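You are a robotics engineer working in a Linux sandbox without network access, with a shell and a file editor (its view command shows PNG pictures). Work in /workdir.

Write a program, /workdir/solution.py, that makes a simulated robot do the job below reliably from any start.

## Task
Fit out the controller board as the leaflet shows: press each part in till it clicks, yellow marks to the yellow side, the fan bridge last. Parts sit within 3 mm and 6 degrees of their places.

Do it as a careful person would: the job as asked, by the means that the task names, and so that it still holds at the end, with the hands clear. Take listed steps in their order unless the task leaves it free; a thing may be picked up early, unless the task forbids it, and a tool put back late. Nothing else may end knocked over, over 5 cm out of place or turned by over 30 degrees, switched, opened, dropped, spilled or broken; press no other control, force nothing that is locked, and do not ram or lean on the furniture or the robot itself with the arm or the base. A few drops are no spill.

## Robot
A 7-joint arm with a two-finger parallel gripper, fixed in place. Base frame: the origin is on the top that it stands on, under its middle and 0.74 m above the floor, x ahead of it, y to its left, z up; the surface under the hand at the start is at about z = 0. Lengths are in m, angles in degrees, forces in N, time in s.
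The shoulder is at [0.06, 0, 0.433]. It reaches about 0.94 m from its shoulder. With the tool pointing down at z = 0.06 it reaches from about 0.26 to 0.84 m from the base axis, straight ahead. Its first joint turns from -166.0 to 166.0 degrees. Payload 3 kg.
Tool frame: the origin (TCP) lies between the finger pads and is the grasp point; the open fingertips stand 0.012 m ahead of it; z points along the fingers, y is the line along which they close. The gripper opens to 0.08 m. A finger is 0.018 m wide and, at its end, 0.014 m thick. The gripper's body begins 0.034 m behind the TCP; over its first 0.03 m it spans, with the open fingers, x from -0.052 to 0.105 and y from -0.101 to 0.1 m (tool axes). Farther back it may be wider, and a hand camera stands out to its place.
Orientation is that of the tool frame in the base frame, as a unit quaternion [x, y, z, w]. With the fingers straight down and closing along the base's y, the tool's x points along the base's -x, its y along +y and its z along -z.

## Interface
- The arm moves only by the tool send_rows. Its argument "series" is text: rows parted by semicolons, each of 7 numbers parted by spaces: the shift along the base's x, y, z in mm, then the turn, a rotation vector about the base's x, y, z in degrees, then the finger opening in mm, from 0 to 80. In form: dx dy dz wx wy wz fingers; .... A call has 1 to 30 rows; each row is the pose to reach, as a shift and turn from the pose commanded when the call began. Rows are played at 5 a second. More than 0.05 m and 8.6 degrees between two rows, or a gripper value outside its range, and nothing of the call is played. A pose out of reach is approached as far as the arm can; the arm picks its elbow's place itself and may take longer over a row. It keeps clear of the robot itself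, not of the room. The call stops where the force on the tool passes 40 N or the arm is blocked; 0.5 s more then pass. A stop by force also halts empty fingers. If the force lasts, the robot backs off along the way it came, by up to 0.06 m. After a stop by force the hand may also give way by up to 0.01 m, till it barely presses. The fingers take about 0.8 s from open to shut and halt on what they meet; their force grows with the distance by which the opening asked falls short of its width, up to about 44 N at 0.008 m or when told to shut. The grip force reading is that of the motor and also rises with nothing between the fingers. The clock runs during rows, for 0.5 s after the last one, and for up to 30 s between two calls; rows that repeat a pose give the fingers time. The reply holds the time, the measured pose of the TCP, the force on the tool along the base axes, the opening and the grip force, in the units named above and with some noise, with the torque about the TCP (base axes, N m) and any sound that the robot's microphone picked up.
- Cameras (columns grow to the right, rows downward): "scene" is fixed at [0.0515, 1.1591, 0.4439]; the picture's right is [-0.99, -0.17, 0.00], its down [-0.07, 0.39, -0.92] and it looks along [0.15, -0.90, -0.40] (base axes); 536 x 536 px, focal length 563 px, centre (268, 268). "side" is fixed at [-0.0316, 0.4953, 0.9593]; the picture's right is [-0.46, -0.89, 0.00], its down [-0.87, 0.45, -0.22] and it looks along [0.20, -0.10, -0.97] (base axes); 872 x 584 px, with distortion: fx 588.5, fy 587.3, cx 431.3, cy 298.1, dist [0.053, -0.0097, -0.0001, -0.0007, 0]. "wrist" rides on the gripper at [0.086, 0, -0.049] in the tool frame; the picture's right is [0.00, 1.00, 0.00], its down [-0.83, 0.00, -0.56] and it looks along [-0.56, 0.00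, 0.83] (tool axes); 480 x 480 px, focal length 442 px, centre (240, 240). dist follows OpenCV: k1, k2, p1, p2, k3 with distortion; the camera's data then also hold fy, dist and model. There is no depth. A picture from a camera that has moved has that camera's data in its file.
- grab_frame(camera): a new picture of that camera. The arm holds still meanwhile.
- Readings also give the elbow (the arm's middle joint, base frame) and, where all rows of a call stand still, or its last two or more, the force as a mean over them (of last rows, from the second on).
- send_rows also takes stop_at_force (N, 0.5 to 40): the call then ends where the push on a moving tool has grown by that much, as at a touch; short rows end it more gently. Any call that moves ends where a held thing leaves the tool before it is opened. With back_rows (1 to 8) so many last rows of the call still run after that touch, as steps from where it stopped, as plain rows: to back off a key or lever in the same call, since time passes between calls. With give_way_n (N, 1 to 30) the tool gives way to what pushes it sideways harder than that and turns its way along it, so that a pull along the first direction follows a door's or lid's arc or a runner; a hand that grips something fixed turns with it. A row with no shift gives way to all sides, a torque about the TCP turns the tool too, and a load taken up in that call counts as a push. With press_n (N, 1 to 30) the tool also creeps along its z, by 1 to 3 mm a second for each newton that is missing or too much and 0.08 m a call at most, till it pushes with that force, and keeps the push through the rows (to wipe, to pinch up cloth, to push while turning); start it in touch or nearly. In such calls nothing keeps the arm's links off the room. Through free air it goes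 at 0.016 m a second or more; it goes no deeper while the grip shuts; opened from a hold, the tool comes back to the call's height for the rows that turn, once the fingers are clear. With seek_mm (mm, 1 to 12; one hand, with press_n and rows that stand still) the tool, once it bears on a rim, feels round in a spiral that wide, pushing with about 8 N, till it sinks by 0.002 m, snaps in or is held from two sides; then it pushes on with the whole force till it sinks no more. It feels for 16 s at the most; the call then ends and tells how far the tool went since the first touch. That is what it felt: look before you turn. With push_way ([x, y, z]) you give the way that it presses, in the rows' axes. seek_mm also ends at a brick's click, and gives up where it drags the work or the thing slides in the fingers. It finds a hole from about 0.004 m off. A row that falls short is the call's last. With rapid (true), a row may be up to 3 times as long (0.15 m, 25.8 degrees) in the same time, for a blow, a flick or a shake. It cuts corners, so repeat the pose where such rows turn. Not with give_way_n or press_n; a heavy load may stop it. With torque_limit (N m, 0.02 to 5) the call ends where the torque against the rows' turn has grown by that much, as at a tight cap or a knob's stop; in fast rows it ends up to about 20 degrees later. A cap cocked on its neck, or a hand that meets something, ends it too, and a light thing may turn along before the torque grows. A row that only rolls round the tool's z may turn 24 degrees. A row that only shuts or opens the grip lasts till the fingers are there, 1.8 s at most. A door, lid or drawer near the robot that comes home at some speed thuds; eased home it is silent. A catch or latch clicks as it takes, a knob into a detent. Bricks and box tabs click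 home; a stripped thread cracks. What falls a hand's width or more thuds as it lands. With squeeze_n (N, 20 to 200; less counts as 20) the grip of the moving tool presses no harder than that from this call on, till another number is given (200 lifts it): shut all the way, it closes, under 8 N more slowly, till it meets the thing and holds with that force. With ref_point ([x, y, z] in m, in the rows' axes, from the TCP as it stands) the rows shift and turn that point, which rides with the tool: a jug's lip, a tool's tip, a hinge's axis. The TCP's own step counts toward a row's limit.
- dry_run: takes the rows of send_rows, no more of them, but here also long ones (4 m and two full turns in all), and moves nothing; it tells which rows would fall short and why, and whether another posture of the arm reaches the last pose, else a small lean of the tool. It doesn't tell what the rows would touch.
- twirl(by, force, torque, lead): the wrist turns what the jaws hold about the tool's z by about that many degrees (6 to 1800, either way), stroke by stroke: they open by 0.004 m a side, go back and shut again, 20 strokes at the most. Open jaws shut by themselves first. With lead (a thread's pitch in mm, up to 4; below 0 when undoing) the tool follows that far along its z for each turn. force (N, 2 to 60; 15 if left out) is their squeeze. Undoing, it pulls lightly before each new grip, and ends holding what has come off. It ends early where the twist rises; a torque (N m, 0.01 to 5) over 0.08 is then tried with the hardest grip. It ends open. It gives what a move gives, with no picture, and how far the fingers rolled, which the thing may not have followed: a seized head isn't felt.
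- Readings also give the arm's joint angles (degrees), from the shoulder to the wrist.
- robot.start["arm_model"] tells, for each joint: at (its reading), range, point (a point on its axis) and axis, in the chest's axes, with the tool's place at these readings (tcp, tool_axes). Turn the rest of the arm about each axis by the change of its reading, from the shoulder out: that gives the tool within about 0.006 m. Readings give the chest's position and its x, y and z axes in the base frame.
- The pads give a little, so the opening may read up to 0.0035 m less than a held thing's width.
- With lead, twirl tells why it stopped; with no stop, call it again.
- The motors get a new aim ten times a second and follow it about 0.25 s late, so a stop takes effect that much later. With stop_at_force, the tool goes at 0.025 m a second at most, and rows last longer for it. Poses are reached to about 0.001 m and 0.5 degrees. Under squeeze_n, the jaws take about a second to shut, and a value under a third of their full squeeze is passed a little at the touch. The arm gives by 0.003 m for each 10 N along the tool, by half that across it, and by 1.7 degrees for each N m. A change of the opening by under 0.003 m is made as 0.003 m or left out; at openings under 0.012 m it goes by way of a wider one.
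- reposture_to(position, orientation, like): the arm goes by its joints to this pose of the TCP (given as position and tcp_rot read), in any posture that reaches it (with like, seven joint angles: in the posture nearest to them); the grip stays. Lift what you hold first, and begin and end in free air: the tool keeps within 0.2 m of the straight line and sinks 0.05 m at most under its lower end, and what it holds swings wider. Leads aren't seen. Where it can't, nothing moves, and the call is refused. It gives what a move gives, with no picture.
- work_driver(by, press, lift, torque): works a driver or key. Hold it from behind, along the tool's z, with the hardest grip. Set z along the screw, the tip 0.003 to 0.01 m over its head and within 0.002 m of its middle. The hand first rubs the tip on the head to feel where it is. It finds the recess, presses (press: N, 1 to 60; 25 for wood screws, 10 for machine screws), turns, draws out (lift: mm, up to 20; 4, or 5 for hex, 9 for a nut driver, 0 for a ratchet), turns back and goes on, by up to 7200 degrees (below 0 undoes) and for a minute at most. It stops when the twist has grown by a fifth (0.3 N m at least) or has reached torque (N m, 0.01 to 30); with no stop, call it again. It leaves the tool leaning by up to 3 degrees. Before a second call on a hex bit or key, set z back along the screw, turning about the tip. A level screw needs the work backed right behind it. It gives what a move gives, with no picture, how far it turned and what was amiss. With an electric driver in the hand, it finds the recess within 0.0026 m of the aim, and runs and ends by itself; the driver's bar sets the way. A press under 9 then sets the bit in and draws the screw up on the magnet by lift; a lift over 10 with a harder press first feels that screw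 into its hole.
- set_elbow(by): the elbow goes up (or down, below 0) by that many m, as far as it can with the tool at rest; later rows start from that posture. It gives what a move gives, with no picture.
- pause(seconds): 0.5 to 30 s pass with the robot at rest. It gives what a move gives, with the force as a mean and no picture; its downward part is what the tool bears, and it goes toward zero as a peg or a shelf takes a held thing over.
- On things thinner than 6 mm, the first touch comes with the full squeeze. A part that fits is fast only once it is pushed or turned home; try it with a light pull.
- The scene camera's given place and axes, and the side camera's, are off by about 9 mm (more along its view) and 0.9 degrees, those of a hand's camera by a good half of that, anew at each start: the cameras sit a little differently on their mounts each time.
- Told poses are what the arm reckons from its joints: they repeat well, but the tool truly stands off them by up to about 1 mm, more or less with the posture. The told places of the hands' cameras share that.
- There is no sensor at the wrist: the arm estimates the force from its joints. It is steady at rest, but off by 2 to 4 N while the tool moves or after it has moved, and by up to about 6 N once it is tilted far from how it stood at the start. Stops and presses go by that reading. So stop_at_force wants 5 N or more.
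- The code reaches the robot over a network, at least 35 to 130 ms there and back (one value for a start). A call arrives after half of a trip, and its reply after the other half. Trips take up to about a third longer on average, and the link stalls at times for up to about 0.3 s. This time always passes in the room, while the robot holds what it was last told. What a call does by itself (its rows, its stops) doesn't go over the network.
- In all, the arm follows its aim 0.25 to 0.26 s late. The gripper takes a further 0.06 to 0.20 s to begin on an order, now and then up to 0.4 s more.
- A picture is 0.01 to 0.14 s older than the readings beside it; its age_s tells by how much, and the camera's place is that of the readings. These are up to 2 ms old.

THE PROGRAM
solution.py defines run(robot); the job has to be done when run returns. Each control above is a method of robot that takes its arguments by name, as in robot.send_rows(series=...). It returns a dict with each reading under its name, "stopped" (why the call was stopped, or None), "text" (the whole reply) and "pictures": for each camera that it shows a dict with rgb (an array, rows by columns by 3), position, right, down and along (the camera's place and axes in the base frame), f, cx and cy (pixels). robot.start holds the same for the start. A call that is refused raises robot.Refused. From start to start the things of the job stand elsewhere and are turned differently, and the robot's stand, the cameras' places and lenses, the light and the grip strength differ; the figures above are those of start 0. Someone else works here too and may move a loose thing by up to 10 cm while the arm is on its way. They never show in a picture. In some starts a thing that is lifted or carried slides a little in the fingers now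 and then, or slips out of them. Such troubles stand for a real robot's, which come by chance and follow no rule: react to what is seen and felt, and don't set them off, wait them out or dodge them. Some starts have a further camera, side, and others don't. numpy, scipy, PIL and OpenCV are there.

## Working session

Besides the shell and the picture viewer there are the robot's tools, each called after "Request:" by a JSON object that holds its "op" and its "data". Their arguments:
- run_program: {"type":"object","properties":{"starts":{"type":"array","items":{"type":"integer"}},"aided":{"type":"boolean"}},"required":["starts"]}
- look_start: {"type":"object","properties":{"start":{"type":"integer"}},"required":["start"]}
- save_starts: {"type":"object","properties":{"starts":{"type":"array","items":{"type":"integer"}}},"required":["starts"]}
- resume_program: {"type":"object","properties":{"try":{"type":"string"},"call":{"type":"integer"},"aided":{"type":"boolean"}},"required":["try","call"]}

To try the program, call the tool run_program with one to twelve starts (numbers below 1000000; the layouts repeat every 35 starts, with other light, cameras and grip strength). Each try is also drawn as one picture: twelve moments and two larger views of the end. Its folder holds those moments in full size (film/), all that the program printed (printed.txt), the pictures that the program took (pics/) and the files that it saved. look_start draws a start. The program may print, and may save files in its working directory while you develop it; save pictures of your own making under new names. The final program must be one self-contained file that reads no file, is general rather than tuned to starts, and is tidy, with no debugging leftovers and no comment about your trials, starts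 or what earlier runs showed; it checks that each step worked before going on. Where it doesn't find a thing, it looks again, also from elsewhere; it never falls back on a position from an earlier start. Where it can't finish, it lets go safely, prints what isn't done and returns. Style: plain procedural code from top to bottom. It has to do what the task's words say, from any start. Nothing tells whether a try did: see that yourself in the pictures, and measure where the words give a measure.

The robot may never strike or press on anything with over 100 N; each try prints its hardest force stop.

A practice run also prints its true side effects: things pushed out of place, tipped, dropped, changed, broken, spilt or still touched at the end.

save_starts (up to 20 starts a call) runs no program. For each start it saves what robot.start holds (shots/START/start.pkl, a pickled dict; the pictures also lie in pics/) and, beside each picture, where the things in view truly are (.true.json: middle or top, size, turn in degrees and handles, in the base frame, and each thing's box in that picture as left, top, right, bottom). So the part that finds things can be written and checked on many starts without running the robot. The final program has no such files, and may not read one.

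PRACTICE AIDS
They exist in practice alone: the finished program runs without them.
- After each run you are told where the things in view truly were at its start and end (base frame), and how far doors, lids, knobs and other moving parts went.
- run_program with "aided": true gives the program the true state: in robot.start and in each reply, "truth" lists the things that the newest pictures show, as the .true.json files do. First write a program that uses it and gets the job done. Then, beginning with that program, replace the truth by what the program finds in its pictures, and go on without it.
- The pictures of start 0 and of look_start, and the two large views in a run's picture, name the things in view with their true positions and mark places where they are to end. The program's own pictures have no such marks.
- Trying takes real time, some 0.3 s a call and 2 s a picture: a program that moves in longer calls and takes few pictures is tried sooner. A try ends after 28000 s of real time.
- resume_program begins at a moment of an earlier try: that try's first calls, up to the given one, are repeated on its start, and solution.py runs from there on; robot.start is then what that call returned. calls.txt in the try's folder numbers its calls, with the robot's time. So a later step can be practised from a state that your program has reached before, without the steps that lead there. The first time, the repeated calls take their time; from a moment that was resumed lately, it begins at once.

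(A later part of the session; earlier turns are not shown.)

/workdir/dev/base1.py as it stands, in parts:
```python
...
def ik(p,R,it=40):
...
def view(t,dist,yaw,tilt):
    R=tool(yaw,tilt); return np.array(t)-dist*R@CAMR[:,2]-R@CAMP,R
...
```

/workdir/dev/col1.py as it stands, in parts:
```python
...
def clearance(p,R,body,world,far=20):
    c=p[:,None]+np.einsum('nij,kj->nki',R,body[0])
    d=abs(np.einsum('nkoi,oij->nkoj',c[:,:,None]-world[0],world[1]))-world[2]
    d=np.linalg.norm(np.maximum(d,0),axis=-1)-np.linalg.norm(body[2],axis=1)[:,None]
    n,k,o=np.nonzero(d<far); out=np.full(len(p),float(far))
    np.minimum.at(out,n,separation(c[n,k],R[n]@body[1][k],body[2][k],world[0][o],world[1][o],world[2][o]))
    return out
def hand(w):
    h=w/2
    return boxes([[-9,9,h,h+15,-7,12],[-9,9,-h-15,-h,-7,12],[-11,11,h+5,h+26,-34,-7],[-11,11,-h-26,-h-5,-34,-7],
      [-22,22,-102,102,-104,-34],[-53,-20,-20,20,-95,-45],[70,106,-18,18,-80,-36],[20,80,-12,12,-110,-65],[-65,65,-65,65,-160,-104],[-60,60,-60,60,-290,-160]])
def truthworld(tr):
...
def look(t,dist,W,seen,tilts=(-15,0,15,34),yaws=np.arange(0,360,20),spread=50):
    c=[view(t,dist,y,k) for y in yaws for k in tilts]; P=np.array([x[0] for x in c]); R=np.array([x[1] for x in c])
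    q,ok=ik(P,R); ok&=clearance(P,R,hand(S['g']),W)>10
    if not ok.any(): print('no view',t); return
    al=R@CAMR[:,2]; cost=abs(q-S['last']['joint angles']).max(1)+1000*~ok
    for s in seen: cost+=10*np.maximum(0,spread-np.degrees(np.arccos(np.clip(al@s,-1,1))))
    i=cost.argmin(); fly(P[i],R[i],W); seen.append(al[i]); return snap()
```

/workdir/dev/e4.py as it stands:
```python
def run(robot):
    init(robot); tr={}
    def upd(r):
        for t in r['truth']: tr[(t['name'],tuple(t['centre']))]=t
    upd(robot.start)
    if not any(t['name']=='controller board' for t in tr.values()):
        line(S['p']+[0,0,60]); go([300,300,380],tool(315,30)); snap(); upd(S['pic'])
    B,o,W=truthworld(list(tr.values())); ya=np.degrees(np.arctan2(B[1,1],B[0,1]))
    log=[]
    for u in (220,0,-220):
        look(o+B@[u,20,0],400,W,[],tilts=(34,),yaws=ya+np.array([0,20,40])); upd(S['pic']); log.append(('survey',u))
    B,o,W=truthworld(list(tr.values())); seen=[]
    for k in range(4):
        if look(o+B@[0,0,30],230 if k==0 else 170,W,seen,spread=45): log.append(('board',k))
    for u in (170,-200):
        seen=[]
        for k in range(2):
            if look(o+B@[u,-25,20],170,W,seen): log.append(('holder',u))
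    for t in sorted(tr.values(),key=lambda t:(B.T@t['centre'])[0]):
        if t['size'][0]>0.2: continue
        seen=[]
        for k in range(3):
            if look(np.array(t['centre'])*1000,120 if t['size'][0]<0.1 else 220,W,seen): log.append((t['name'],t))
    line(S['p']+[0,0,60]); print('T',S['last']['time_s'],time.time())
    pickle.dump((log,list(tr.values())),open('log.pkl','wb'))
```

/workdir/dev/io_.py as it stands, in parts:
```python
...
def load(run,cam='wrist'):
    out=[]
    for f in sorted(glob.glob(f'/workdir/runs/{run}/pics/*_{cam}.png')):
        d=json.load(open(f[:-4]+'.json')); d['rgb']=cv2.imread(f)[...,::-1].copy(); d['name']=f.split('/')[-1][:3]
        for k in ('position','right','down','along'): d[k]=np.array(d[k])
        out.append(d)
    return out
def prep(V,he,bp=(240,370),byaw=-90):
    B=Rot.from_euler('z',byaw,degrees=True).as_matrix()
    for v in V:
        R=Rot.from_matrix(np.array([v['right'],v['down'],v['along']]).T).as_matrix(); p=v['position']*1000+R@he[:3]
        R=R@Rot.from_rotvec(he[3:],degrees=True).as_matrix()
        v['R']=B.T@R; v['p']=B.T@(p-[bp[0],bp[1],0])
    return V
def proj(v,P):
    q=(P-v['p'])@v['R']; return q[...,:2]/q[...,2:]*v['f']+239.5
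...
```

```bash
cd /workdir; cat > dev/mock0.py <<'E'
import sys,pickle,json,runpy,numpy as np
from scipy.spatial.transform import Rotation as Rot
G=runpy.run_path('/workdir/solution.py'); G=G['run'].__globals__
class M:
    def __init__(s,n):
        s.start=pickle.load(open(f'/workdir/shots/{n}/start.pkl','rb')); s.tr=json.load(open(f'/workdir/shots/{n}/pics/000_side.true.json'))['things']
        s.start['truth']=s.tr; s.p=np.array(s.start['position'])*1000; s.R=Rot.from_quat(s.start['tcp_rot']).as_matrix(); s.t=0
    def send_rows(s,series,**k):
        r=np.array([x.split() for x in series.split(';')],float); s.t+=len(r)*.2+.5
        s.p=s.p+r[-1,:3]; s.R=Rot.from_rotvec(r[-1,3:6],degrees=True).as_matrix()@s.R
        q,ok=G['ik'](s.p,s.R)
        if not ok[0]: print('unreach',s.p)
        return {'time_s':s.t,'position':s.p/1000,'tcp_rot':Rot.from_matrix(s.R).as_quat(),'stopped':None,'joint angles':q[0],'text':'','ft_force':[0,0,0],'gripper_width':r[-1,6]/1000,'grip_force':0}
    def grab_frame(s,camera): return {'truth':s.tr,'pictures':{'wrist':{'a':1}}}
for n in sys.argv[1:]:
    G['S'].clear(); G['run'](M(int(n)))
E
sed -i 's/look(o+B@\[u,20,0\],400,W,\[\],tilts=(34,),yaws=ya+np.array(\[0,20,40\]))/look(o+B@[u,20,0],400,W,[],tilts=(34,) if u<100 else (20,),yaws=ya+np.arange(0,360,30))/' dev/e4.py; cat dev/base1.py dev/col1.py dev/e4.py > solution.py; cd dev; time python3 mock0.py 0 29 3 7
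```

```text
no view [260. 150.   0.]
Traceback (most recent call last):
  File "/workdir/dev/mock0.py", line 16, in <module>
    G['S'].clear(); G['run'](M(int(n)))
                    ~~~~~~~~^^^^^^^^^^^
  File "/workdir/solution.py", line 131, in run
    look(o+B@[u,20,0],400,W,[],tilts=(34,) if u<100 else (20,),yaws=ya+np.arange(0,360,30)); upd(S['pic']); log.append(('survey',u))
                                                                                                 ~^^^^^^^
KeyError: 'pic'

real	0m1.432s
user	0m1.017s
sys	0m0.140s
```

```bash
cd /workdir/dev; python3 - <<'E'
import sys; sys.argv=['x']
exec(open('mock0.py').read())
m=M(0); G['init'](m); globals().update(G)
B,o,W=truthworld(m.tr)
c=[view(np.array([260,150,0.]),400,y,20) for y in range(0,360,30)]; P=np.array([x[0] for x in c]); R=np.array([x[1] for x in c])
q,ok=ik(P,R); print(np.c_[q,ok,clearance(P,R,hand(80),W)])
E
```

```text
[[  90.73  -95.    -67.1   170.    -86.9    95.45  -92.97    0.     20.  ]
 [  82.49  -95.    -71.58  170.    -86.94   83.26 -127.3     0.     20.  ]
 [  50.98  -69.15  -25.22  170.    -23.63   42.74 -189.98    0.     19.35]
 [ -22.35  -95.     65.45  170.     84.81  102.95   74.33    0.     20.  ]
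 [ -30.62  -95.     64.42  170.     78.06  114.32   40.24    0.     20.  ]
 [ -16.47  -65.4    53.07  170.     57.3    89.97   20.24    0.     20.  ]
 [   9.59  -45.22   27.72  170.     29.56   72.7    12.33    0.     20.  ]
 [  33.83  -40.15    2.81  170.      4.01   69.04    3.57    0.      4.97]
 [  50.39  -41.38  -13.29  170.    -15.88   69.62   -9.97    0.     20.  ]
 [  79.81  -54.31  -43.47  170.    -45.55   80.47  -15.46    0.     18.  ]
 [ 100.8   -83.74  -61.45  170.    -70.22  105.92  -28.38    0.     20.  ]
 [ 100.38  -95.    -64.66  170.    -82.1   108.79  -58.59    0.     20.  ]]
```

```bash
cd /workdir; sed -i 's/look(o+B@\[u,20,0\],400,W,\[\],tilts=(34,) if u<100 else (20,),yaws=ya+np.arange(0,360,30))/(look(o+B@[u,20,0],400,W,[],tilts=(34,),yaws=ya+np.array([0,20,40])) or look(o+B@[u,20,0],340,W,[],tilts=(34,45)) or look(o+B@[u,20,0],300,W,[],tilts=(20,34,45,55)))/' dev/e4.py; cat dev/base1.py dev/col1.py dev/e4.py > solution.py; cd dev; time python3 mock0.py 0 29 3 7
```

```text
no view [260. 150.   0.]
no view [251. 698.  10.]
no view [251. 698.  10.]
no view [251. 698.  10.]
no ik [245.43 126.7  112.59]
unreach [211.43 109.3  144.59]
T 140.5000000000001 1798280565.292708
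no view [ 134.29 -289.58    0.  ]
T 130.90000000000006 1798280568.5009303
no view [360.58  -6.71   0.  ]
no view [608. 243.  15.]
no view [608. 243.  15.]
no view [608. 243.  15.]
T 127.30000000000003 1798280571.5508897
no view [  28.29 -254.58    0.  ]
no view [ 171. -504.   15.]
no view [ 171. -504.   15.]
no view [ 171. -504.   15.]
unreach [ -30.34 -218.26  112.59]
T 118.60000000000007 1798280576.68036
real	0m15.748s
user	0m15.756s
sys	0m0.109s
```

```bash
cd /workdir; sed -i 's/if look(np.array(t\[.centre.\])\*1000,120 if t\[.size.\]\[0\]<0.1 else 220,W,seen):/if look(np.array(t["centre"])*1000,120 if t["size"][0]<0.1 else 220,W,seen) or look(np.array(t["centre"])*1000,160,W,seen):/; s/print(.T.,S/print("T",S/' dev/e4.py; sed -i "s/print('no view',t); //" dev/col1.py; cat dev/base1.py dev/col1.py dev/e4.py > solution.py
```

```text
(no output)
```

Request:
{"op": "run_program", "data": {"starts": [0,29,3], "aided": true}}

```text
start 0: the program crashed; ended at 11 s after 7 calls; force stops 0; side effects: none; picture: runs/009_start0/film.png
truly, at the start (base frame, m): blue stepper driver middle [0.187, 0.666, 0.019], turned 113.0 degrees; blue stepper driver middle [0.123, 0.331, 0.01], turned -85.0 degrees; blue stepper driver middle [0.109, 0.651, 0.007], turned 40.0 degrees; red stepper driver middle [0.251, 0.698, 0.01], turned 162.0 degrees; red blade fuse middle [0.265, 0.538, 0.015], turned -80.0 degrees; blue blade fuse middle [0.377, 0.424, 0.003], turned -156.0 degrees; grey relay middle [0.323, 0.124, 0.02], turned -41.0 degrees; silver radio module middle [0.326, 0.183, 0.02], turned 118.0 degrees; green terminal plug middle [0.283, 0.214, 0.019], turned -137.0 degrees; green terminal plug middle [0.249, 0.128, 0.019], turned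 162.0 degrees; purple memory stick middle [0.215, 0.108, 0.031], turned -90.0 degrees; orange fan bridge middle [0.334, 0.555, 0.03], turned -90.0 degrees; leaflet middle [0.549, 0.368, 0.133], turned -90.0 degrees; controller board middle [0.24, 0.37, 0.029], turned -90.0 degrees; controller kit board middle [0.25, 0.37, 0.011], turned -90.0 degrees
truly, at the end (base frame, m): blue stepper driver middle [0.187, 0.666, 0.019], turned 113.0 degrees; blue stepper driver middle [0.123, 0.331, 0.01], turned -85.0 degrees; blue stepper driver middle [0.109, 0.651, 0.007], turned 40.0 degrees; red stepper driver middle [0.251, 0.698, 0.01], turned 162.0 degrees; red blade fuse middle [0.265, 0.538, 0.015], turned -80.0 degrees; blue blade fuse middle [0.377, 0.424, 0.003], turned -156.0 degrees; grey relay middle [0.323, 0.124, 0.02], turned -41.0 degrees; silver radio module middle [0.326, 0.183, 0.02], turned 118.0 degrees; green terminal plug middle [0.283, 0.214, 0.019], turned -137.0 degrees; green terminal plug middle [0.249, 0.128, 0.019], turned 162.0 degrees; purple memory stick middle [0.215, 0.108, 0.031], turned -90.0 degrees; orange fan bridge middle [0.334, 0.555, 0.03], turned -90.0 degrees; controller board middle [0.24, 0.37, 0.029], turned -90.0 degrees; controller kit board middle [0.25, 0.37, 0.011], turned -90.0 degrees; blue cloth middle [0.263, 0.815, 0.023], its own corners [[0.187, 0.839, 0.001], [0.194, 0.726, 0.007], [0.341, 0.849, 0.001], [0.248, 0.876, 0.018]], 21% lying open; leaflet middle [0.549, 0.368, 0.133], turned -90.0 degrees
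Traceback (most recent call last):
  File "solution.py", line 132, in run
    B,o,W=truthworld(list(tr.values())); seen=[]
          ~~~~~~~~~~^^^^^^^^^^^^^^^^^^^
  File "solution.py", line 105, in truthworld
    elif t['size'][0]<0.03: W.append(boxes([[-18,18,-18,18,-18,18]],np.eye(3),c))
         ~^^^^^^^^
KeyError: 'size'

start 29: the program crashed; ended at 7 s after 6 calls; force stops 0; side effects: none; picture: runs/009_start29/film.png
truly, at the start (base frame, m): blue stepper driver middle [0.408, -0.516, 0.019], turned 172.0 degrees; blue stepper driver middle [0.46, -0.643, 0.019], turned 16.0 degrees; blue stepper driver middle [0.262, -0.285, 0.019], turned -130.0 degrees; red stepper driver middle [0.407, -0.362, 0.011], turned -46.0 degrees; red blade fuse middle [0.394, -0.589, 0.015], turned 64.0 degrees; blue blade fuse middle [0.249, -0.534, 0.015], turned -69.0 degrees; grey relay middle [0.094, -0.292, 0.02], turned 115.0 degrees; silver radio module middle [0.037, -0.229, 0.008], turned -89.0 degrees; green terminal plug middle [0.103, -0.353, 0.019], turned 78.0 degrees; green terminal plug middle [0.211, -0.311, 0.019], turned -158.0 degrees; purple memory stick middle [0.136, -0.228, 0.031], turned 135.0 degrees; orange fan bridge middle [0.318, -0.68, 0.016], turned 138.0 degrees; controller board middle [0.304, -0.431, 0.029], turned 135.0 degrees; controller kit board middle [0.297, -0.438, 0.011], turned 135.0 degrees
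truly, at the end (base frame, m): blue stepper driver middle [0.408, -0.516, 0.019], turned 172.0 degrees; blue stepper driver middle [0.46, -0.643, 0.019], turned 16.0 degrees; blue stepper driver middle [0.262, -0.285, 0.019], turned -130.0 degrees; red stepper driver middle [0.407, -0.362, 0.011], turned -46.0 degrees; red blade fuse middle [0.394, -0.589, 0.015], turned 64.0 degrees; blue blade fuse middle [0.249, -0.534, 0.015], turned -69.0 degrees; grey relay middle [0.094, -0.292, 0.02], turned 115.0 degrees; silver radio module middle [0.037, -0.229, 0.008], turned -89.0 degrees; green terminal plug middle [0.103, -0.353, 0.019], turned 78.0 degrees; green terminal plug middle [0.211, -0.311, 0.019], turned -158.0 degrees; purple memory stick middle [0.136, -0.228, 0.031], turned 135.0 degrees; orange fan bridge middle [0.318, -0.68, 0.016], turned 138.0 degrees; controller board middle [0.304, -0.431, 0.029], turned 135.0 degrees; controller kit board middle [0.297, -0.438, 0.011], turned 135.0 degrees; blue cloth middle [0.602, -0.762, 0.023], its own corners [[0.673, -0.725, 0.001], [0.588, -0.65, 0.007], [0.571, -0.841, 0.001], [0.656, -0.795, 0.018]], 21% lying open; leaflet middle [0.144, -0.676, 0.133], turned 128.0 degrees
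Traceback (most recent call last):
  File "solution.py", line 132, in run
    B,o,W=truthworld(list(tr.values())); seen=[]
          ~~~~~~~~~~^^^^^^^^^^^^^^^^^^^
  File "solution.py", line 105, in truthworld
    elif t['size'][0]<0.03: W.append(boxes([[-18,18,-18,18,-18,18]],np.eye(3),c))
         ~^^^^^^^^
KeyError: 'size'

start 3: the program crashed; ended at 10 s after 7 calls; force stops 0; side effects: none; picture: runs/009_start3/film.png
truly, at the start (base frame, m): blue stepper driver middle [0.559, 0.371, 0.014], turned 21.0 degrees; blue stepper driver middle [0.532, 0.362, 0.01], turned -164.0 degrees; blue stepper driver middle [0.716, 0.388, 0.014], turned -135.0 degrees; red stepper driver middle [0.431, 0.257, 0.01], turned -162.0 degrees; red blade fuse middle [0.608, 0.243, 0.015], turned -57.0 degrees; blue blade fuse middle [0.644, 0.262, 0.015], turned -97.0 degrees; grey relay middle [0.382, 0.025, 0.03], turned 36.0 degrees; silver radio module middle [0.319, -0.057, 0.02], turned -73.0 degrees; green terminal plug middle [0.403, -0.001, 0.019], turned 77.0 degrees; green terminal plug middle [0.315, 0.053, 0.026], turned -135.0 degrees; purple memory stick middle [0.299, -0.005, 0.031], turned -135.0 degrees; orange fan bridge middle [0.699, 0.227, 0.03], turned -135.0 degrees; controller board middle [0.502, 0.163, 0.029], turned -135.0 degrees; controller kit board middle [0.509, 0.155, 0.011], turned -135.0 degrees; leaflet middle [0.735, -0.027, 0.133], turned -128.0 degrees
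truly, at the end (base frame, m): blue stepper driver middle [0.559, 0.371, 0.014], turned 21.0 degrees; blue stepper driver middle [0.532, 0.362, 0.01], turned -164.0 degrees; blue stepper driver middle [0.716, 0.388, 0.014], turned -135.0 degrees; red stepper driver middle [0.431, 0.257, 0.01], turned -162.0 degrees; red blade fuse middle [0.608, 0.243, 0.015], turned -57.0 degrees; blue blade fuse middle [0.644, 0.262, 0.015], turned -97.0 degrees; grey relay middle [0.382, 0.025, 0.03], turned 36.0 degrees; silver radio module middle [0.319, -0.057, 0.02], turned -73.0 degrees; green terminal plug middle [0.403, -0.001, 0.019], turned 77.0 degrees; green terminal plug middle [0.315, 0.053, 0.026], turned -135.0 degrees; purple memory stick middle [0.299, -0.005, 0.031], turned -135.0 degrees; orange fan bridge middle [0.699, 0.227, 0.03], turned -135.0 degrees; controller board middle [0.502, 0.163, 0.029], turned -135.0 degrees; controller kit board middle [0.509, 0.155, 0.011], turned -135.0 degrees; blue cloth middle [0.833, 0.46, 0.023], its own corners [[0.796, 0.531, 0.001], [0.721, 0.446, 0.007], [0.912, 0.43, 0.001], [0.866, 0.515, 0.018]], 21% lying open; leaflet middle [0.735, -0.027, 0.133], turned -128.0 degrees
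Traceback (most recent call last):
  File "solution.py", line 132, in run
    B,o,W=truthworld(list(tr.values())); seen=[]
          ~~~~~~~~~~^^^^^^^^^^^^^^^^^^^
  File "solution.py", line 105, in truthworld
    elif t['size'][0]<0.03: W.append(boxes([[-18,18,-18,18,-18,18]],np.eye(3),c))
         ~^^^^^^^^
KeyError: 'size'
```

```bash
cd /workdir; sed -i "s/for t in r\['truth'\]: tr\[(t\['name'\],tuple(t\['centre'\]))\]=t/for t in r['truth']:\n            if 'size' in t: tr[(t['name'],tuple(t['centre']))]=t/" dev/e4.py; cat dev/base1.py dev/col1.py dev/e4.py > solution.py; cd dev; python3 mock0.py 29 | tail -2
```

```text
T 130.90000000000006 1798280671.6047578
```

Request:
{"op": "run_program", "data": {"starts": [0,29,3], "aided": true}}

```text
start 0: the program ran to its end; ended at 185 s after 128 calls; force stops 0; side effects: none; picture: runs/010_start0/film.png
truly, at the start (base frame, m): blue stepper driver middle [0.187, 0.666, 0.019], turned 113.0 degrees; blue stepper driver middle [0.123, 0.331, 0.01], turned -85.0 degrees; blue stepper driver middle [0.109, 0.651, 0.007], turned 40.0 degrees; red stepper driver middle [0.251, 0.698, 0.01], turned 162.0 degrees; red blade fuse middle [0.265, 0.538, 0.015], turned -80.0 degrees; blue blade fuse middle [0.377, 0.424, 0.003], turned -156.0 degrees; grey relay middle [0.323, 0.124, 0.02], turned -41.0 degrees; silver radio module middle [0.326, 0.183, 0.02], turned 118.0 degrees; green terminal plug middle [0.283, 0.214, 0.019], turned -137.0 degrees; green terminal plug middle [0.249, 0.128, 0.019], turned 162.0 degrees; purple memory stick middle [0.215, 0.108, 0.031], turned -90.0 degrees; orange fan bridge middle [0.334, 0.555, 0.03], turned -90.0 degrees; leaflet middle [0.549,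 0.368, 0.133], turned -90.0 degrees; controller board middle [0.24, 0.37, 0.029], turned -90.0 degrees; controller kit board middle [0.25, 0.37, 0.011], turned -90.0 degrees
truly, at the end (base frame, m): blue stepper driver middle [0.187, 0.666, 0.019], turned 113.0 degrees; blue stepper driver middle [0.123, 0.331, 0.01], turned -85.0 degrees; blue stepper driver middle [0.109, 0.651, 0.007], turned 40.0 degrees; red stepper driver middle [0.251, 0.698, 0.01], turned 162.0 degrees; red blade fuse middle [0.265, 0.538, 0.015], turned -80.0 degrees; blue blade fuse middle [0.377, 0.424, 0.003], turned -156.0 degrees; grey relay middle [0.323, 0.124, 0.02], turned -41.0 degrees; silver radio module middle [0.28, 0.154, 0.02], turned 118.0 degrees; green terminal plug middle [0.283, 0.214, 0.019], turned -137.0 degrees; green terminal plug middle [0.249, 0.128, 0.019], turned 162.0 degrees; purple memory stick middle [0.215, 0.108, 0.031], turned -90.0 degrees; orange fan bridge middle [0.334, 0.555, 0.03], turned -90.0 degrees; controller board middle [0.24, 0.37, 0.029], turned -90.0 degrees; controller kit board middle [0.25, 0.37, 0.011], turned -90.0 degrees; leaflet middle [0.549, 0.368, 0.133], turned -90.0 degrees
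no ik [325.91 121.56 113.59]
n=7 dt=1.0 t+1.0 [211.2 109.  121.3] [  -0.23   -0.3  -263.29] [ 0.15 -0.1   0.12] None [2.0, -2.8, -2.2] 0.0801 0.0 ['out of reach, approached as far as the arm can: row 1 (row 1: joint 4 at its end (1 is at the shoulder); short by 0.006 m and 0.0 degrees)']
no ik [212.09 105.56 124.59]
n=14 dt=2.2 t+1.8 [235.4  90.   97.3] [ 23.31 -15.56  12.71] [35.79 -0.22 60.69] None [1.3, -2.2, -0.5] 0.0801 0.1 ["out of reach, approached as far as the arm can: row 6 (row 6: the arm would meet the robot's body; short by 0.004 m and 9.0 degrees)"]
n=2 dt=0.8 t+0.8 [235.5  89.9  97.4] [  0.1  -0.1 -59.9] [ 0.02 -0.    0.09] None [1.4, -2.3, -0.4] 0.0801 0.1 ["out of reach, approached as far as the arm can: row 1 (row 1: the arm would meet the robot's body; short by 0.03 m and 0.0 degrees)"]
T 184.6 1798280923.8012748

start 29: the program ran to its end; ended at 151 s after 107 calls; force stops 0; side effects: none; picture: runs/010_start29/film.png
truly, at the start (base frame, m): blue stepper driver middle [0.408, -0.516, 0.019], turned 172.0 degrees; blue stepper driver middle [0.46, -0.643, 0.019], turned 16.0 degrees; blue stepper driver middle [0.262, -0.285, 0.019], turned -130.0 degrees; red stepper driver middle [0.407, -0.362, 0.011], turned -46.0 degrees; red blade fuse middle [0.394, -0.589, 0.015], turned 64.0 degrees; blue blade fuse middle [0.249, -0.534, 0.015], turned -69.0 degrees; grey relay middle [0.094, -0.292, 0.02], turned 115.0 degrees; silver radio module middle [0.037, -0.229, 0.008], turned -89.0 degrees; green terminal plug middle [0.103, -0.353, 0.019], turned 78.0 degrees; green terminal plug middle [0.211, -0.311, 0.019], turned -158.0 degrees; purple memory stick middle [0.136, -0.228, 0.031], turned 135.0 degrees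; orange fan bridge middle [0.318, -0.68, 0.016], turned 138.0 degrees; controller board middle [0.304, -0.431, 0.029], turned 135.0 degrees; controller kit board middle [0.297, -0.438, 0.011], turned 135.0 degrees
truly, at the end (base frame, m): blue stepper driver middle [0.408, -0.516, 0.019], turned 172.0 degrees; blue stepper driver middle [0.46, -0.643, 0.019], turned 16.0 degrees; blue stepper driver middle [0.262, -0.285, 0.019], turned -130.0 degrees; red stepper driver middle [0.407, -0.362, 0.011], turned -46.0 degrees; red blade fuse middle [0.394, -0.589, 0.015], turned 64.0 degrees; blue blade fuse middle [0.249, -0.534, 0.015], turned -69.0 degrees; grey relay middle [0.094, -0.292, 0.02], turned 115.0 degrees; silver radio module middle [0.037, -0.229, 0.008], turned -89.0 degrees; green terminal plug middle [0.103, -0.353, 0.019], turned 78.0 degrees; green terminal plug middle [0.211, -0.311, 0.019], turned -158.0 degrees; purple memory stick middle [0.136, -0.228, 0.031], turned 135.0 degrees; orange fan bridge middle [0.318, -0.68, 0.016], turned 138.0 degrees; controller board middle [0.304, -0.431, 0.029], turned 135.0 degrees; controller kit board middle [0.297, -0.438, 0.011], turned 135.0 degrees
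T 151.1 1798280891.77811

start 3: the program ran to its end; ended at 158 s after 114 calls; force stops 0; side effects: none; picture: runs/010_start3/film.png
truly, at the start (base frame, m): blue stepper driver middle [0.559, 0.371, 0.014], turned 21.0 degrees; blue stepper driver middle [0.532, 0.362, 0.01], turned -164.0 degrees; blue stepper driver middle [0.716, 0.388, 0.014], turned -135.0 degrees; red stepper driver middle [0.431, 0.257, 0.01], turned -162.0 degrees; red blade fuse middle [0.608, 0.243, 0.015], turned -57.0 degrees; blue blade fuse middle [0.644, 0.262, 0.015], turned -97.0 degrees; grey relay middle [0.382, 0.025, 0.03], turned 36.0 degrees; silver radio module middle [0.319, -0.057, 0.02], turned -73.0 degrees; green terminal plug middle [0.403, -0.001, 0.019], turned 77.0 degrees; green terminal plug middle [0.315, 0.053, 0.026], turned -135.0 degrees; purple memory stick middle [0.299, -0.005, 0.031], turned -135.0 degrees; orange fan bridge middle [0.699, 0.227, 0.03], turned -135.0 degrees; controller board middle [0.502, 0.163, 0.029], turned -135.0 degrees; controller kit board middle [0.509, 0.155, 0.011], turned -135.0 degrees; leaflet middle [0.735, -0.027, 0.133], turned -128.0 degrees
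truly, at the end (base frame, m): blue stepper driver middle [0.559, 0.371, 0.014], turned 21.0 degrees; blue stepper driver middle [0.532, 0.362, 0.01], turned -164.0 degrees; blue stepper driver middle [0.716, 0.388, 0.014], turned -135.0 degrees; red stepper driver middle [0.431, 0.257, 0.01], turned -162.0 degrees; red blade fuse middle [0.608, 0.243, 0.015], turned -57.0 degrees; blue blade fuse middle [0.644, 0.262, 0.015], turned -97.0 degrees; grey relay middle [0.382, 0.025, 0.03], turned 36.0 degrees; silver radio module middle [0.319, -0.057, 0.02], turned -73.0 degrees; green terminal plug middle [0.403, -0.001, 0.019], turned 77.0 degrees; green terminal plug middle [0.315, 0.053, 0.026], turned -135.0 degrees; purple memory stick middle [0.299, -0.005, 0.031], turned -135.0 degrees; orange fan bridge middle [0.699, 0.227, 0.03], turned -135.0 degrees; controller board middle [0.502, 0.163, 0.029], turned -135.0 degrees; controller kit board middle [0.509, 0.155, 0.011], turned -135.0 degrees; leaflet middle [0.735, -0.027, 0.133], turned -128.0 degrees
T 157.6 1798280897.1500022
```

```bash
cd /workdir/dev; cat >> io_.py <<'E'
import pickle
def dataset(run):
    V=load(run)[1:]; log,tr=pickle.load(open(f'/workdir/runs/{run}/log.pkl','rb'))
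    V=V[len(V)-len(log):]
    for v,l in zip(V,log): v['what'],v['t']=l
    return V,tr
E
python3 - <<'E'
from io_ import *
he=np.load('he0.npy')
def crops(run,names,he,half=62,sc=2.5):
    V,tr=dataset(run); prep(V,he,(0,0),0); out=[]
    for v in V:
        if any(n in v['what'] for n in names):
            c=proj(v,np.array(v['t']['centre'])*1000)
            im=cv2.getRectSubPix(v['rgb'][...,::-1].copy(),(2*half,2*half),tuple(c)); im=(255*(im/255.)**0.7).astype(np.uint8)
            out.append(cv2.resize(im,None,fx=sc,fy=sc,interpolation=cv2.INTER_CUBIC))
    return out
a=crops('010_start0',['relay','plug'],he)+crops('010_start3',['relay','plug','radio','memory'],he*0)
print(len(a)); a=a[:24]
cv2.imwrite('../pics/a.png',np.vstack([np.hstack(a[i:i+6]) for i in range(0,24,6)]))
V,tr=dataset('010_start29'); b=[v['rgb'] for v in V if 'bridge' in v['what']]
V,tr=dataset('010_start0'); b+=[v['rgb'] for v in V if 'bridge' in v['what']]
b=[(255*(x[...,::-1]/255.)**0.7).astype(np.uint8) for x in b]
cv2.imwrite('../pics/b.png',np.vstack([np.hstack(b[:3]),np.hstack(b[3:])]))
E
```

```text
24
```

View /workdir/pics/a.png

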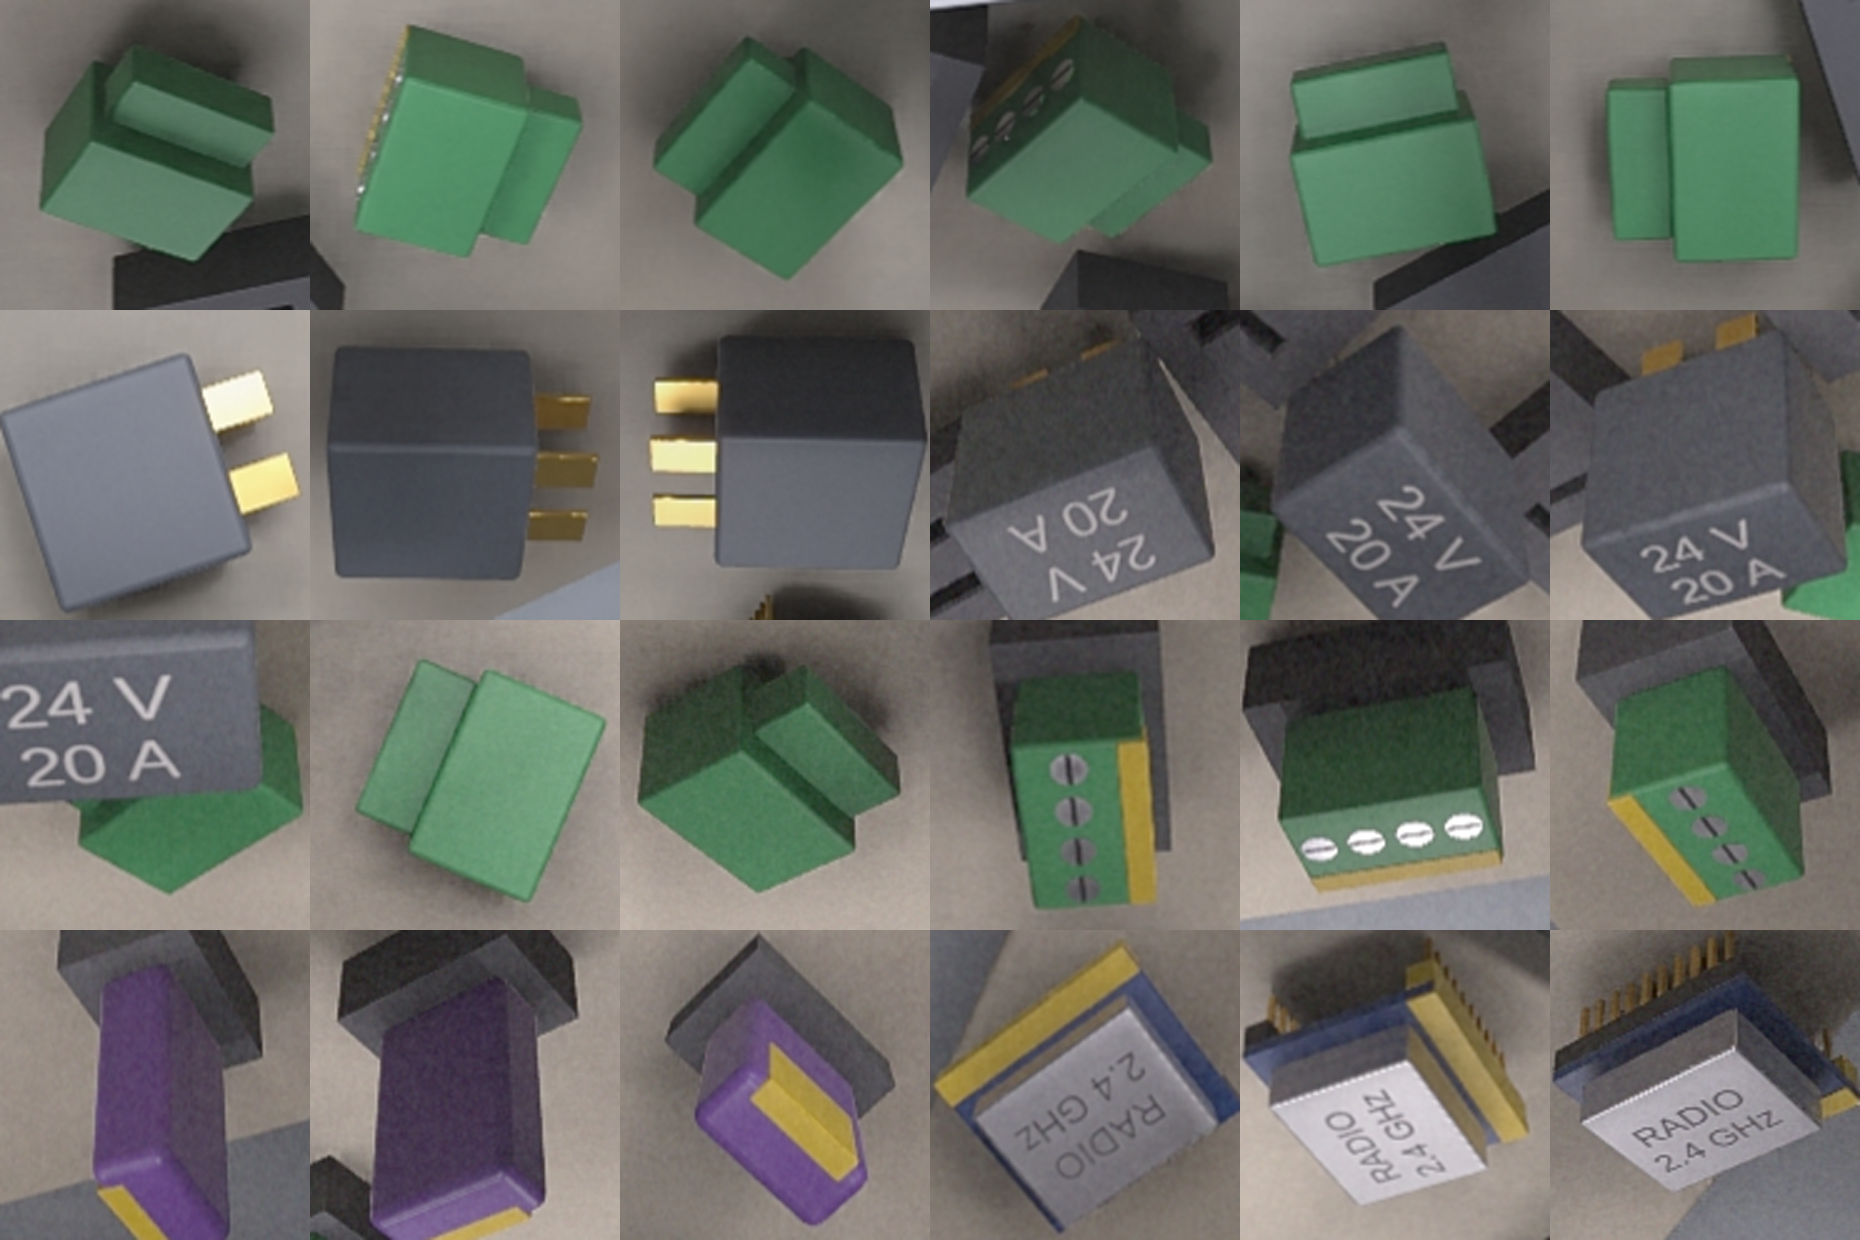

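View /workdir/pics/b.png

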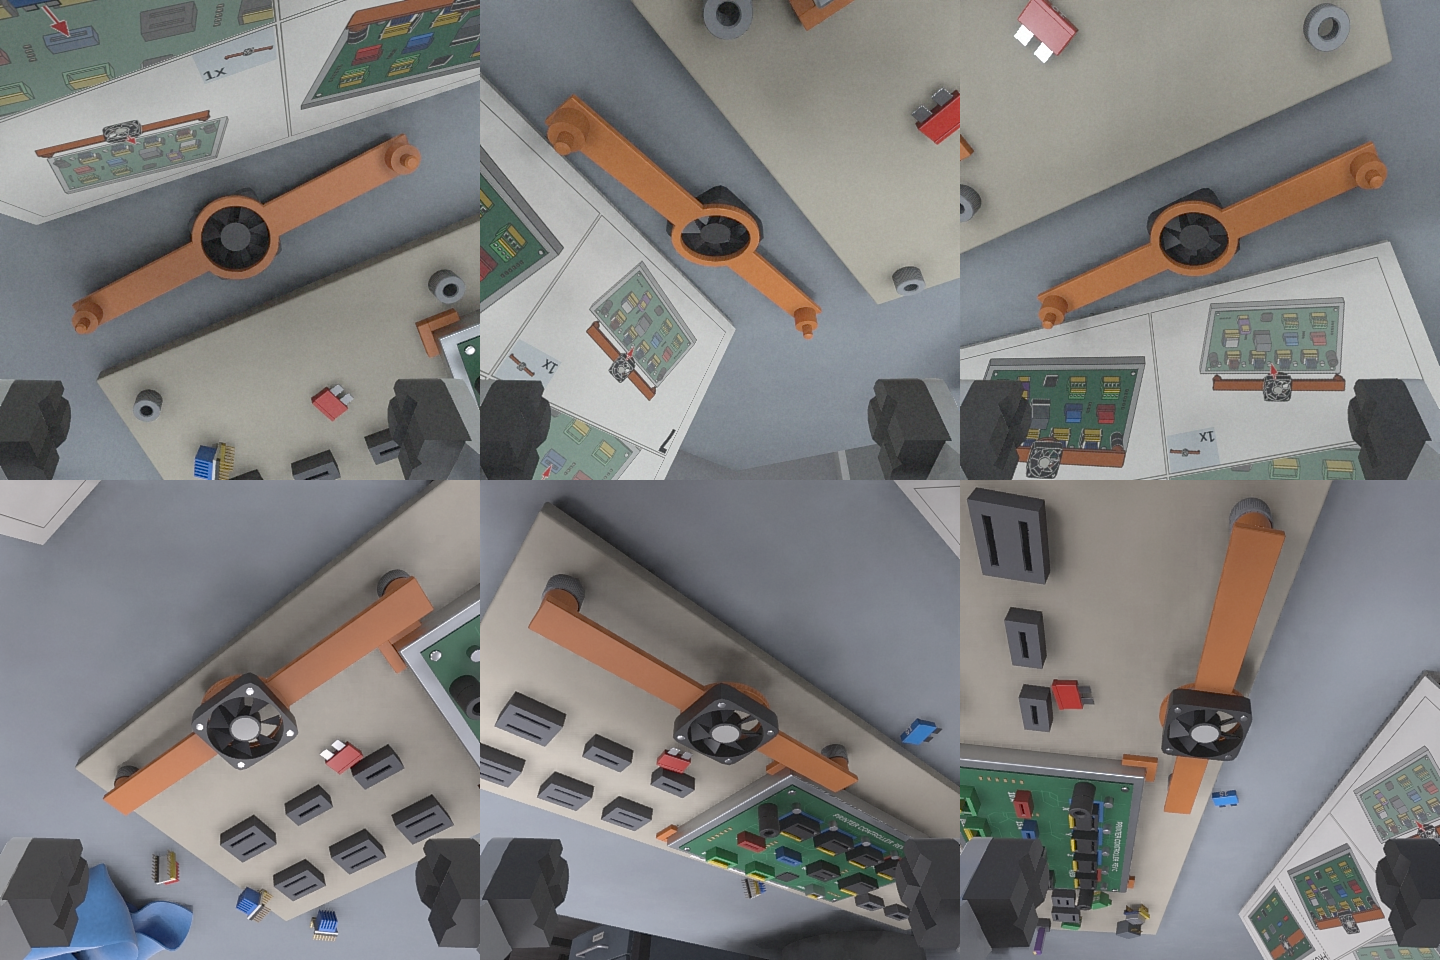

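```bash
cd /workdir/dev; cat > vis0.py <<'E'
import numpy as np, cv2
from scipy.spatial.transform import Rotation
np.set_printoptions(precision=2,suppress=True,linewidth=200)
def rot(v): return Rotation.from_rotvec(v,degrees=True).as_matrix()
def rotvec(R): return Rotation.from_matrix(R).as_rotvec(degrees=True)
def pose(R=np.eye(3),p=(0,0,0)):
    T=np.eye(4); T[:3,:3]=R; T[:3,3]=p; return T
inv=np.linalg.inv
def nudge(x): return pose(rot(x[3:6]),x[:3])
def apply(T,P): return P@T[:3,:3].T+T[:3,3]
def project(pic,P): return P[...,:2]/np.maximum(P[...,2:],1)*pic['f']+239.5
def make_model(rows,step=1.2):
    b=np.array([r[1:7] for r in rows],float); lo,hi=b[:,0::2],b[:,1::2]
    box,frac,axis=[],[],[]
    for i,r in enumerate(rows):
        if len(r)>7: continue
        for a in range(3):
            n=int(round((hi-lo)[i,a]/step))
            if (hi-lo)[i,a]<1.4: continue
            n=max(n,1)
            for s in (0,1):
                for t in (0,1):
                    if (s==0 and (hi-lo)[i,(a+1)%3]<0.3) or (t==0 and (hi-lo)[i,(a+2)%3]<0.3): continue
                    f=np.zeros((n,3)); f[:,a]=(np.arange(n)+0.5)/n; f[:,(a+1)%3]=s; f[:,(a+2)%3]=t
                    box+=[i]*n; frac.append(f); axis+=[a]*n
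    box=np.array(box); frac=np.vstack(frac)
    names=sorted({r[0] for r in rows})
    return dict(lo=lo,hi=hi,colour=np.array([names.index(r[0]) for r in rows]),box=box,frac=frac,edge=lo[box]+frac*(hi-lo)[box],way=np.eye(3)[axis])
def cast(m,eye,rays):
    k=(1/np.where(abs(rays)<1e-9,1e-9,rays)).astype(np.float32)[:,None]
    a=(m['lo']-eye).astype(np.float32)*k; b=(m['hi']-eye).astype(np.float32)*k
    near=np.minimum(a,b); t=near.max(2); t[(t>np.maximum(a,b).min(2))|(t<=0)]=np.inf
    i=t.argmin(1); n=np.arange(len(rays)); d=t[n,i]
    return d,np.where(np.isfinite(d),i,-1),near[n,i].argmax(1)
def visible_edges(m,pic,M):
    P=apply(M,m['edge']); uv=project(pic,P)
    ok=(P[:,2]>30)&(uv.min(1)>6)&(uv.max(1)<473)
    if 'mask' in pic and not m.get('finger'):
        u=np.clip(uv,0,479).astype(int); ok&=~pic['mask'][u[:,1],u[:,0]]
    i=np.nonzero(ok)[0]; P=P[i]; uv=uv[i]
    t=project(pic,P+0.1*m['way'][i]@M[:3,:3].T)-uv; n=t[:,::-1]*[1,-1]/(np.linalg.norm(t,axis=1,keepdims=True)+1e-9)
    eye=inv(M)[:3,3]; side=[]
    for s in (-0.7,0.7):
        rays=np.c_[(uv+s*n-239.5)/pic['f'],np.ones(len(i))]@M[:3,:3]
        side.append(cast(m,eye,rays))
    (d0,b0,f0),(d1,b1,f1)=side
    own=(b0==m['box'][i])|(b1==m['box'][i])
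    c0=np.where(b0<0,-1,m['colour'][b0]); c1=np.where(b1<0,-1,m['colour'][b1])
    with np.errstate(invalid='ignore'):
        ok=own&(np.minimum(d0,d1)>P[:,2]-1.2)&((c0!=c1)|(f0!=f1)|(abs(d0-d1)>2))&(np.minimum(d0,d1)<P[:,2]+1.5)
    return i[ok],uv[ok],n[ok]
def match(m,pic,M,reach):
    i,uv,n=visible_edges(m,pic,M)
    if not len(i): return i,uv,n,np.zeros(0)
    s=np.arange(-np.ceil(2.5*reach)-1.5,np.ceil(2.5*reach)+1.6,0.5)
    q=(uv[:,None]+s[:,None]*n[:,None]).astype(np.float32)
    c=cv2.remap(pic['smooth'],q[...,0],q[...,1],cv2.INTER_LINEAR,borderMode=cv2.BORDER_REPLICATE)
    g=np.linalg.norm(c[:,2:]-c[:,:-2],axis=2); s=s[1:-1]
    lum=np.linalg.norm(c[:,1:-1],axis=2)
    peak=(g[:,1:-1]>=g[:,2:])&(g[:,1:-1]>g[:,:-2])
    st=g[:,1:-1]/(g[:,1:-1]+0.06*lum[:,1:-1]+5)
    sc=peak*st**2*np.exp(-0.5*(s[1:-1]/reach)**2); j=sc.argmax(1)+1; r=np.arange(len(i))
    a,b,c=g[r,j-1],g[r,j],g[r,j+1]
    off=s[j]+0.25*(a-c)/np.minimum(a-2*b+c,-1e-6)
    w=(st[r,j-1]**2)*(sc.max(1)>0.01)
    return i,uv+np.clip(off,-50,50)[:,None]*n,n,w
def fit(pairs,place,x,sd,reaches,shape=None,x0=None):
    x=np.array(x,float); x0=x.copy() if x0 is None else x0; sd=np.array(sd,float)
    for reach in reaches:
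        ms=shape(x,True) if shape else [m for m,p in pairs]
        found=[match(m,p,M,reach) for m,(_,p),M in zip(ms,pairs,place(x))]
        def miss(y):
            mm=shape(y,ms) if shape else ms
            return np.concatenate([((project(p,apply(M,m['edge'][i]))-uv)*n).sum(1) for m,(_,p),M,(i,uv,n,w) in zip(mm,pairs,place(y),found)])
        w0=np.concatenate([f[3] for f in found]); r=miss(x)
        J=np.stack([(miss(x+1e-3*e)-r)/1e-3 for e in np.eye(len(x))],1); d=np.zeros(len(x))
        for _ in range(4):
            w=w0/(1+((r+J@d)/(0.6*reach))**2)**2/reach
            d=-np.linalg.solve(J.T@(w[:,None]*J)+np.diag(sd**-2),J.T@(w*r)+(x-x0)/sd**2)
        x=x+d
    r=r+J@d
    return x,(w0*np.exp(-0.5*(r/0.7)**2)).mean(),np.sqrt(np.diag(inv(J.T@(w[:,None]*J)+np.diag(sd**-2))))
def prep_pic(v):
    R=Rotation.from_matrix(np.array([v['right'],v['down'],v['along']]).T).as_matrix()
    v['told']=pose(R,v['position']*1000); v['smooth']=cv2.GaussianBlur(v['rgb'].astype(np.float32),(0,0),0.7)
    m=np.zeros((480,480),bool); m[345:,:110]=True; m[345:,385:]=True; v['mask']=m
    return v
def overlay(m,pic,M,sc=3,half=None,centre=None):
    im=(255*(pic['rgb'][...,::-1]/255.)**0.7).astype(np.uint8); i,uv,n=visible_edges(m,pic,M)
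    o=np.zeros(2)
    if half:
        c=project(pic,apply(M,(m['lo'].min(0)+m['hi'].max(0))/2 if centre is None else np.array(centre))); o=np.round(c)-half
        im=cv2.warpAffine(im,np.float32([[1,0,-o[0]],[0,1,-o[1]]]),(2*half,2*half))
    im=cv2.resize(im,None,fx=sc,fy=sc,interpolation=cv2.INTER_CUBIC)
    for p in (uv-o+0.5)*sc-0.5: cv2.circle(im,tuple(np.round(p*16).astype(int)),12,(255,0,255),-1,cv2.LINE_AA,4)
    return im
def sheet(ims,cols,f):
    ims=list(ims)
    while len(ims)%cols: ims.append(ims[0]*0)
    cv2.imwrite('/workdir/pics/'+f,np.vstack([np.hstack(ims[i:i+cols]) for i in range(0,len(ims),cols)]))
def reshape(m,rows):
    b=np.array([r[1:7] for r in rows],float); lo,hi=b[:,0::2],b[:,1::2]
    return {**m,'lo':lo,'hi':hi,'edge':lo[m['box']]+m['frac']*(hi-lo)[m['box']]}
E
cat > m_board.py <<'E'
from vis0 import *
from io_ import dataset,load
import pickle
def cbox(c,u,v,a,b,z0,z1): return (c,u-a/2,u+a/2,v-b/2,v+b/2,z0,z1)
D=dict(pcb=26,pw=208,ph=130,dz=34.5,da=25,db=19.2,dv=32,dsl=20.6,dsw=3,fz=34,fa=22,fb=9.6,fsl=16.4,fsw=3.2,fv=-8,f1=-70,f2=-28,rz=34,ra=24,rb=18.6,ru=18,rv=-10,rs=4.5,rsl=16.4,rsw=3.2,
 az=34,aa=26.8,ab=26,au=68,av=-10,asy=10,asl=22.8,gz=34,ga=24.2,gb=13.4,g1=-68,g2=-24,gv=-46,gsl=20.2,gsw=7.4,mz=34,ma=18.4,mb=10.8,mu=52,mv=-48,msl=14,msw=6,d1=-60,d2=-20,d3=20,d4=60,dy=20.6,ay=22.8,gy=20.2,my=14,yt=2.2)
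def board(d):
    g=type('o',(),d); p=g.pcb
    r=[cbox('pcb',0,0,g.pw,g.ph,p-0.2,p)]
    def sock(c,u,v,a,b,z,sl,sw,ys,yl=None):
        r.append(cbox(c,u,v,a,b,p,z))
        for y in ys:
            if not (yl and y<0): r.append(cbox('hole',u,v+y,sl,sw,z-.1,z+.02))
        if yl: r.append(('yellow',u-yl/2,u+yl/2,v-b/2-0.1,v-b/2+g.yt,p+1,z+0.1))
    for u in (g.d1,g.d2,g.d3,g.d4): sock('grey',u,g.dv,g.da,g.db,g.dz,g.dsl,g.dsw,(-6.35,6.35),g.dy)
    for u in (g.f1,g.f2): sock('red',u,g.fv,g.fa,g.fb,g.fz,g.fsl,g.fsw,(0,))
    sock('grey',g.ru,g.rv,g.ra,g.rb,g.rz,g.rsl,g.rsw,(-g.rs,g.rs))
    sock('grey',g.au,g.av,g.aa,g.ab,g.az,g.asl,g.dsw,(-g.asy,g.asy),g.ay)
    for u in (g.g1,g.g2): sock('green',u,g.gv,g.ga,g.gb,g.gz,g.gsl,g.gsw,(0,),g.gy)
    sock('white',g.mu,g.mv,g.ma,g.mb,g.mz,g.msl,g.msw,(0,),g.my)
    return r
if __name__=='__main__':
    V,tr=dataset('010_start0'); V=[v for v in V if v['what'] in('board',)]+load('005_start0')[7:]
    V=[prep_pic(v) for v in V]; n=len(V)
    B0=pose(rot([0,0,-90]),[240,370,0]); he=np.load('he0.npy')
    def place(x): return [inv(pose(p=x[12+3*k:15+3*k])@v['told']@nudge(x[:6]))@B0@nudge(x[6:12]) for k,v in enumerate(V)]
    m=make_model(board(D),2.0); x=np.r_[he,np.zeros(6+3*n)]; sd=[5,5,5,1,1,1,1,1,0.02,.05,.05,.3]+[0.03]*(3*n)
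    x,q,_=fit([(m,v) for v in V],place,x,sd,[3,2,1.5]); print(x[:12],q)
    keys=list(D); x=np.r_[x,[D[k] for k in keys]]; sd=sd+[0.5]*len(keys); x0=x.copy(); x0[6:12+3*n]=0
    def shape(x,ms):
        rows=board(dict(zip(keys,x[12+3*n:]))); m=make_model(rows,2.0) if ms is True else reshape(ms[0],rows); return [m]*n
    x,q,s=fit([(m,v) for v in V],place,x,sd,[3,3,2,2,1.5,1,1],shape,x0); print(x[:12],q); print(x[12:12+3*n].reshape(-1,3).T)
    print({k:round(float(a),2) for k,a in zip(keys,x[12+3*n:])})
    m=shape(x,True)[0]; M=place(x); sheet([overlay(m,V[k],M[k],2) for k in (2,12)],2,'a.png')
E
time python3 m_board.py
```

```text
[-3.69  4.26 -6.4  -0.19  0.29 -0.21  0.62  0.52  0.02 -0.13 -0.03 -0.02] 0.26678973391262334
[-3.62  4.43 -6.47 -0.16  0.27 -0.26  0.65  0.63  0.    0.04  0.    0.03] 0.39360712103626144
[[ 0.02 -0.02 -0.04 -0.03  0.02 -0.04 -0.02  0.04  0.02  0.02 -0.02 -0.01  0.   -0.    0.03  0.04 -0.01]
 [-0.01  0.02  0.01  0.05 -0.02 -0.02  0.    0.01 -0.03 -0.04  0.02  0.04 -0.03  0.03 -0.01  0.   -0.02]
 [ 0.01  0.04 -0.04 -0.04  0.01  0.   -0.01  0.    0.    0.   -0.   -0.02  0.01  0.01  0.01  0.01 -0.02]]
{'pcb': 25.64, 'pw': 212.3, 'ph': 126.05, 'dz': 34.54, 'da': 25.04, 'db': 19.23, 'dv': 32.06, 'dsl': 20.65, 'dsw': 3.0, 'fz': 34.7, 'fa': 22.05, 'fb': 9.1, 'fsl': 16.38, 'fsw': 2.88, 'fv': -7.96, 'f1': -70.09, 'f2': -28.08, 'rz': 34.71, 'ra': 24.96, 'rb': 18.03, 'ru': 17.95, 'rv': -9.96, 'rs': 4.49, 'rsl': 16.37, 'rsw': 3.01, 'az': 34.63, 'aa': 27.04, 'ab': 25.62, 'au': 67.95, 'av': -9.92, 'asy': 9.48, 'asl': 22.64, 'gz': 34.68, 'ga': 24.03, 'gb': 13.01, 'g1': -68.07, 'g2': -24.11, 'gv': -45.85, 'gsl': 19.83, 'gsw': 6.65, 'mz': 34.68, 'ma': 18.18, 'mb': 10.43, 'mu': 51.93, 'mv': -47.85, 'msl': 13.96, 'msw': 6.24, 'd1': -60.08, 'd2': -20.07, 'd3':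 19.9, 'd4': 59.96, 'dy': 20.86, 'ay': 22.84, 'gy': 20.21, 'my': 14.11, 'yt': 2.39}
real	0m8.566s
user	0m9.069s
sys	0m0.326s
```

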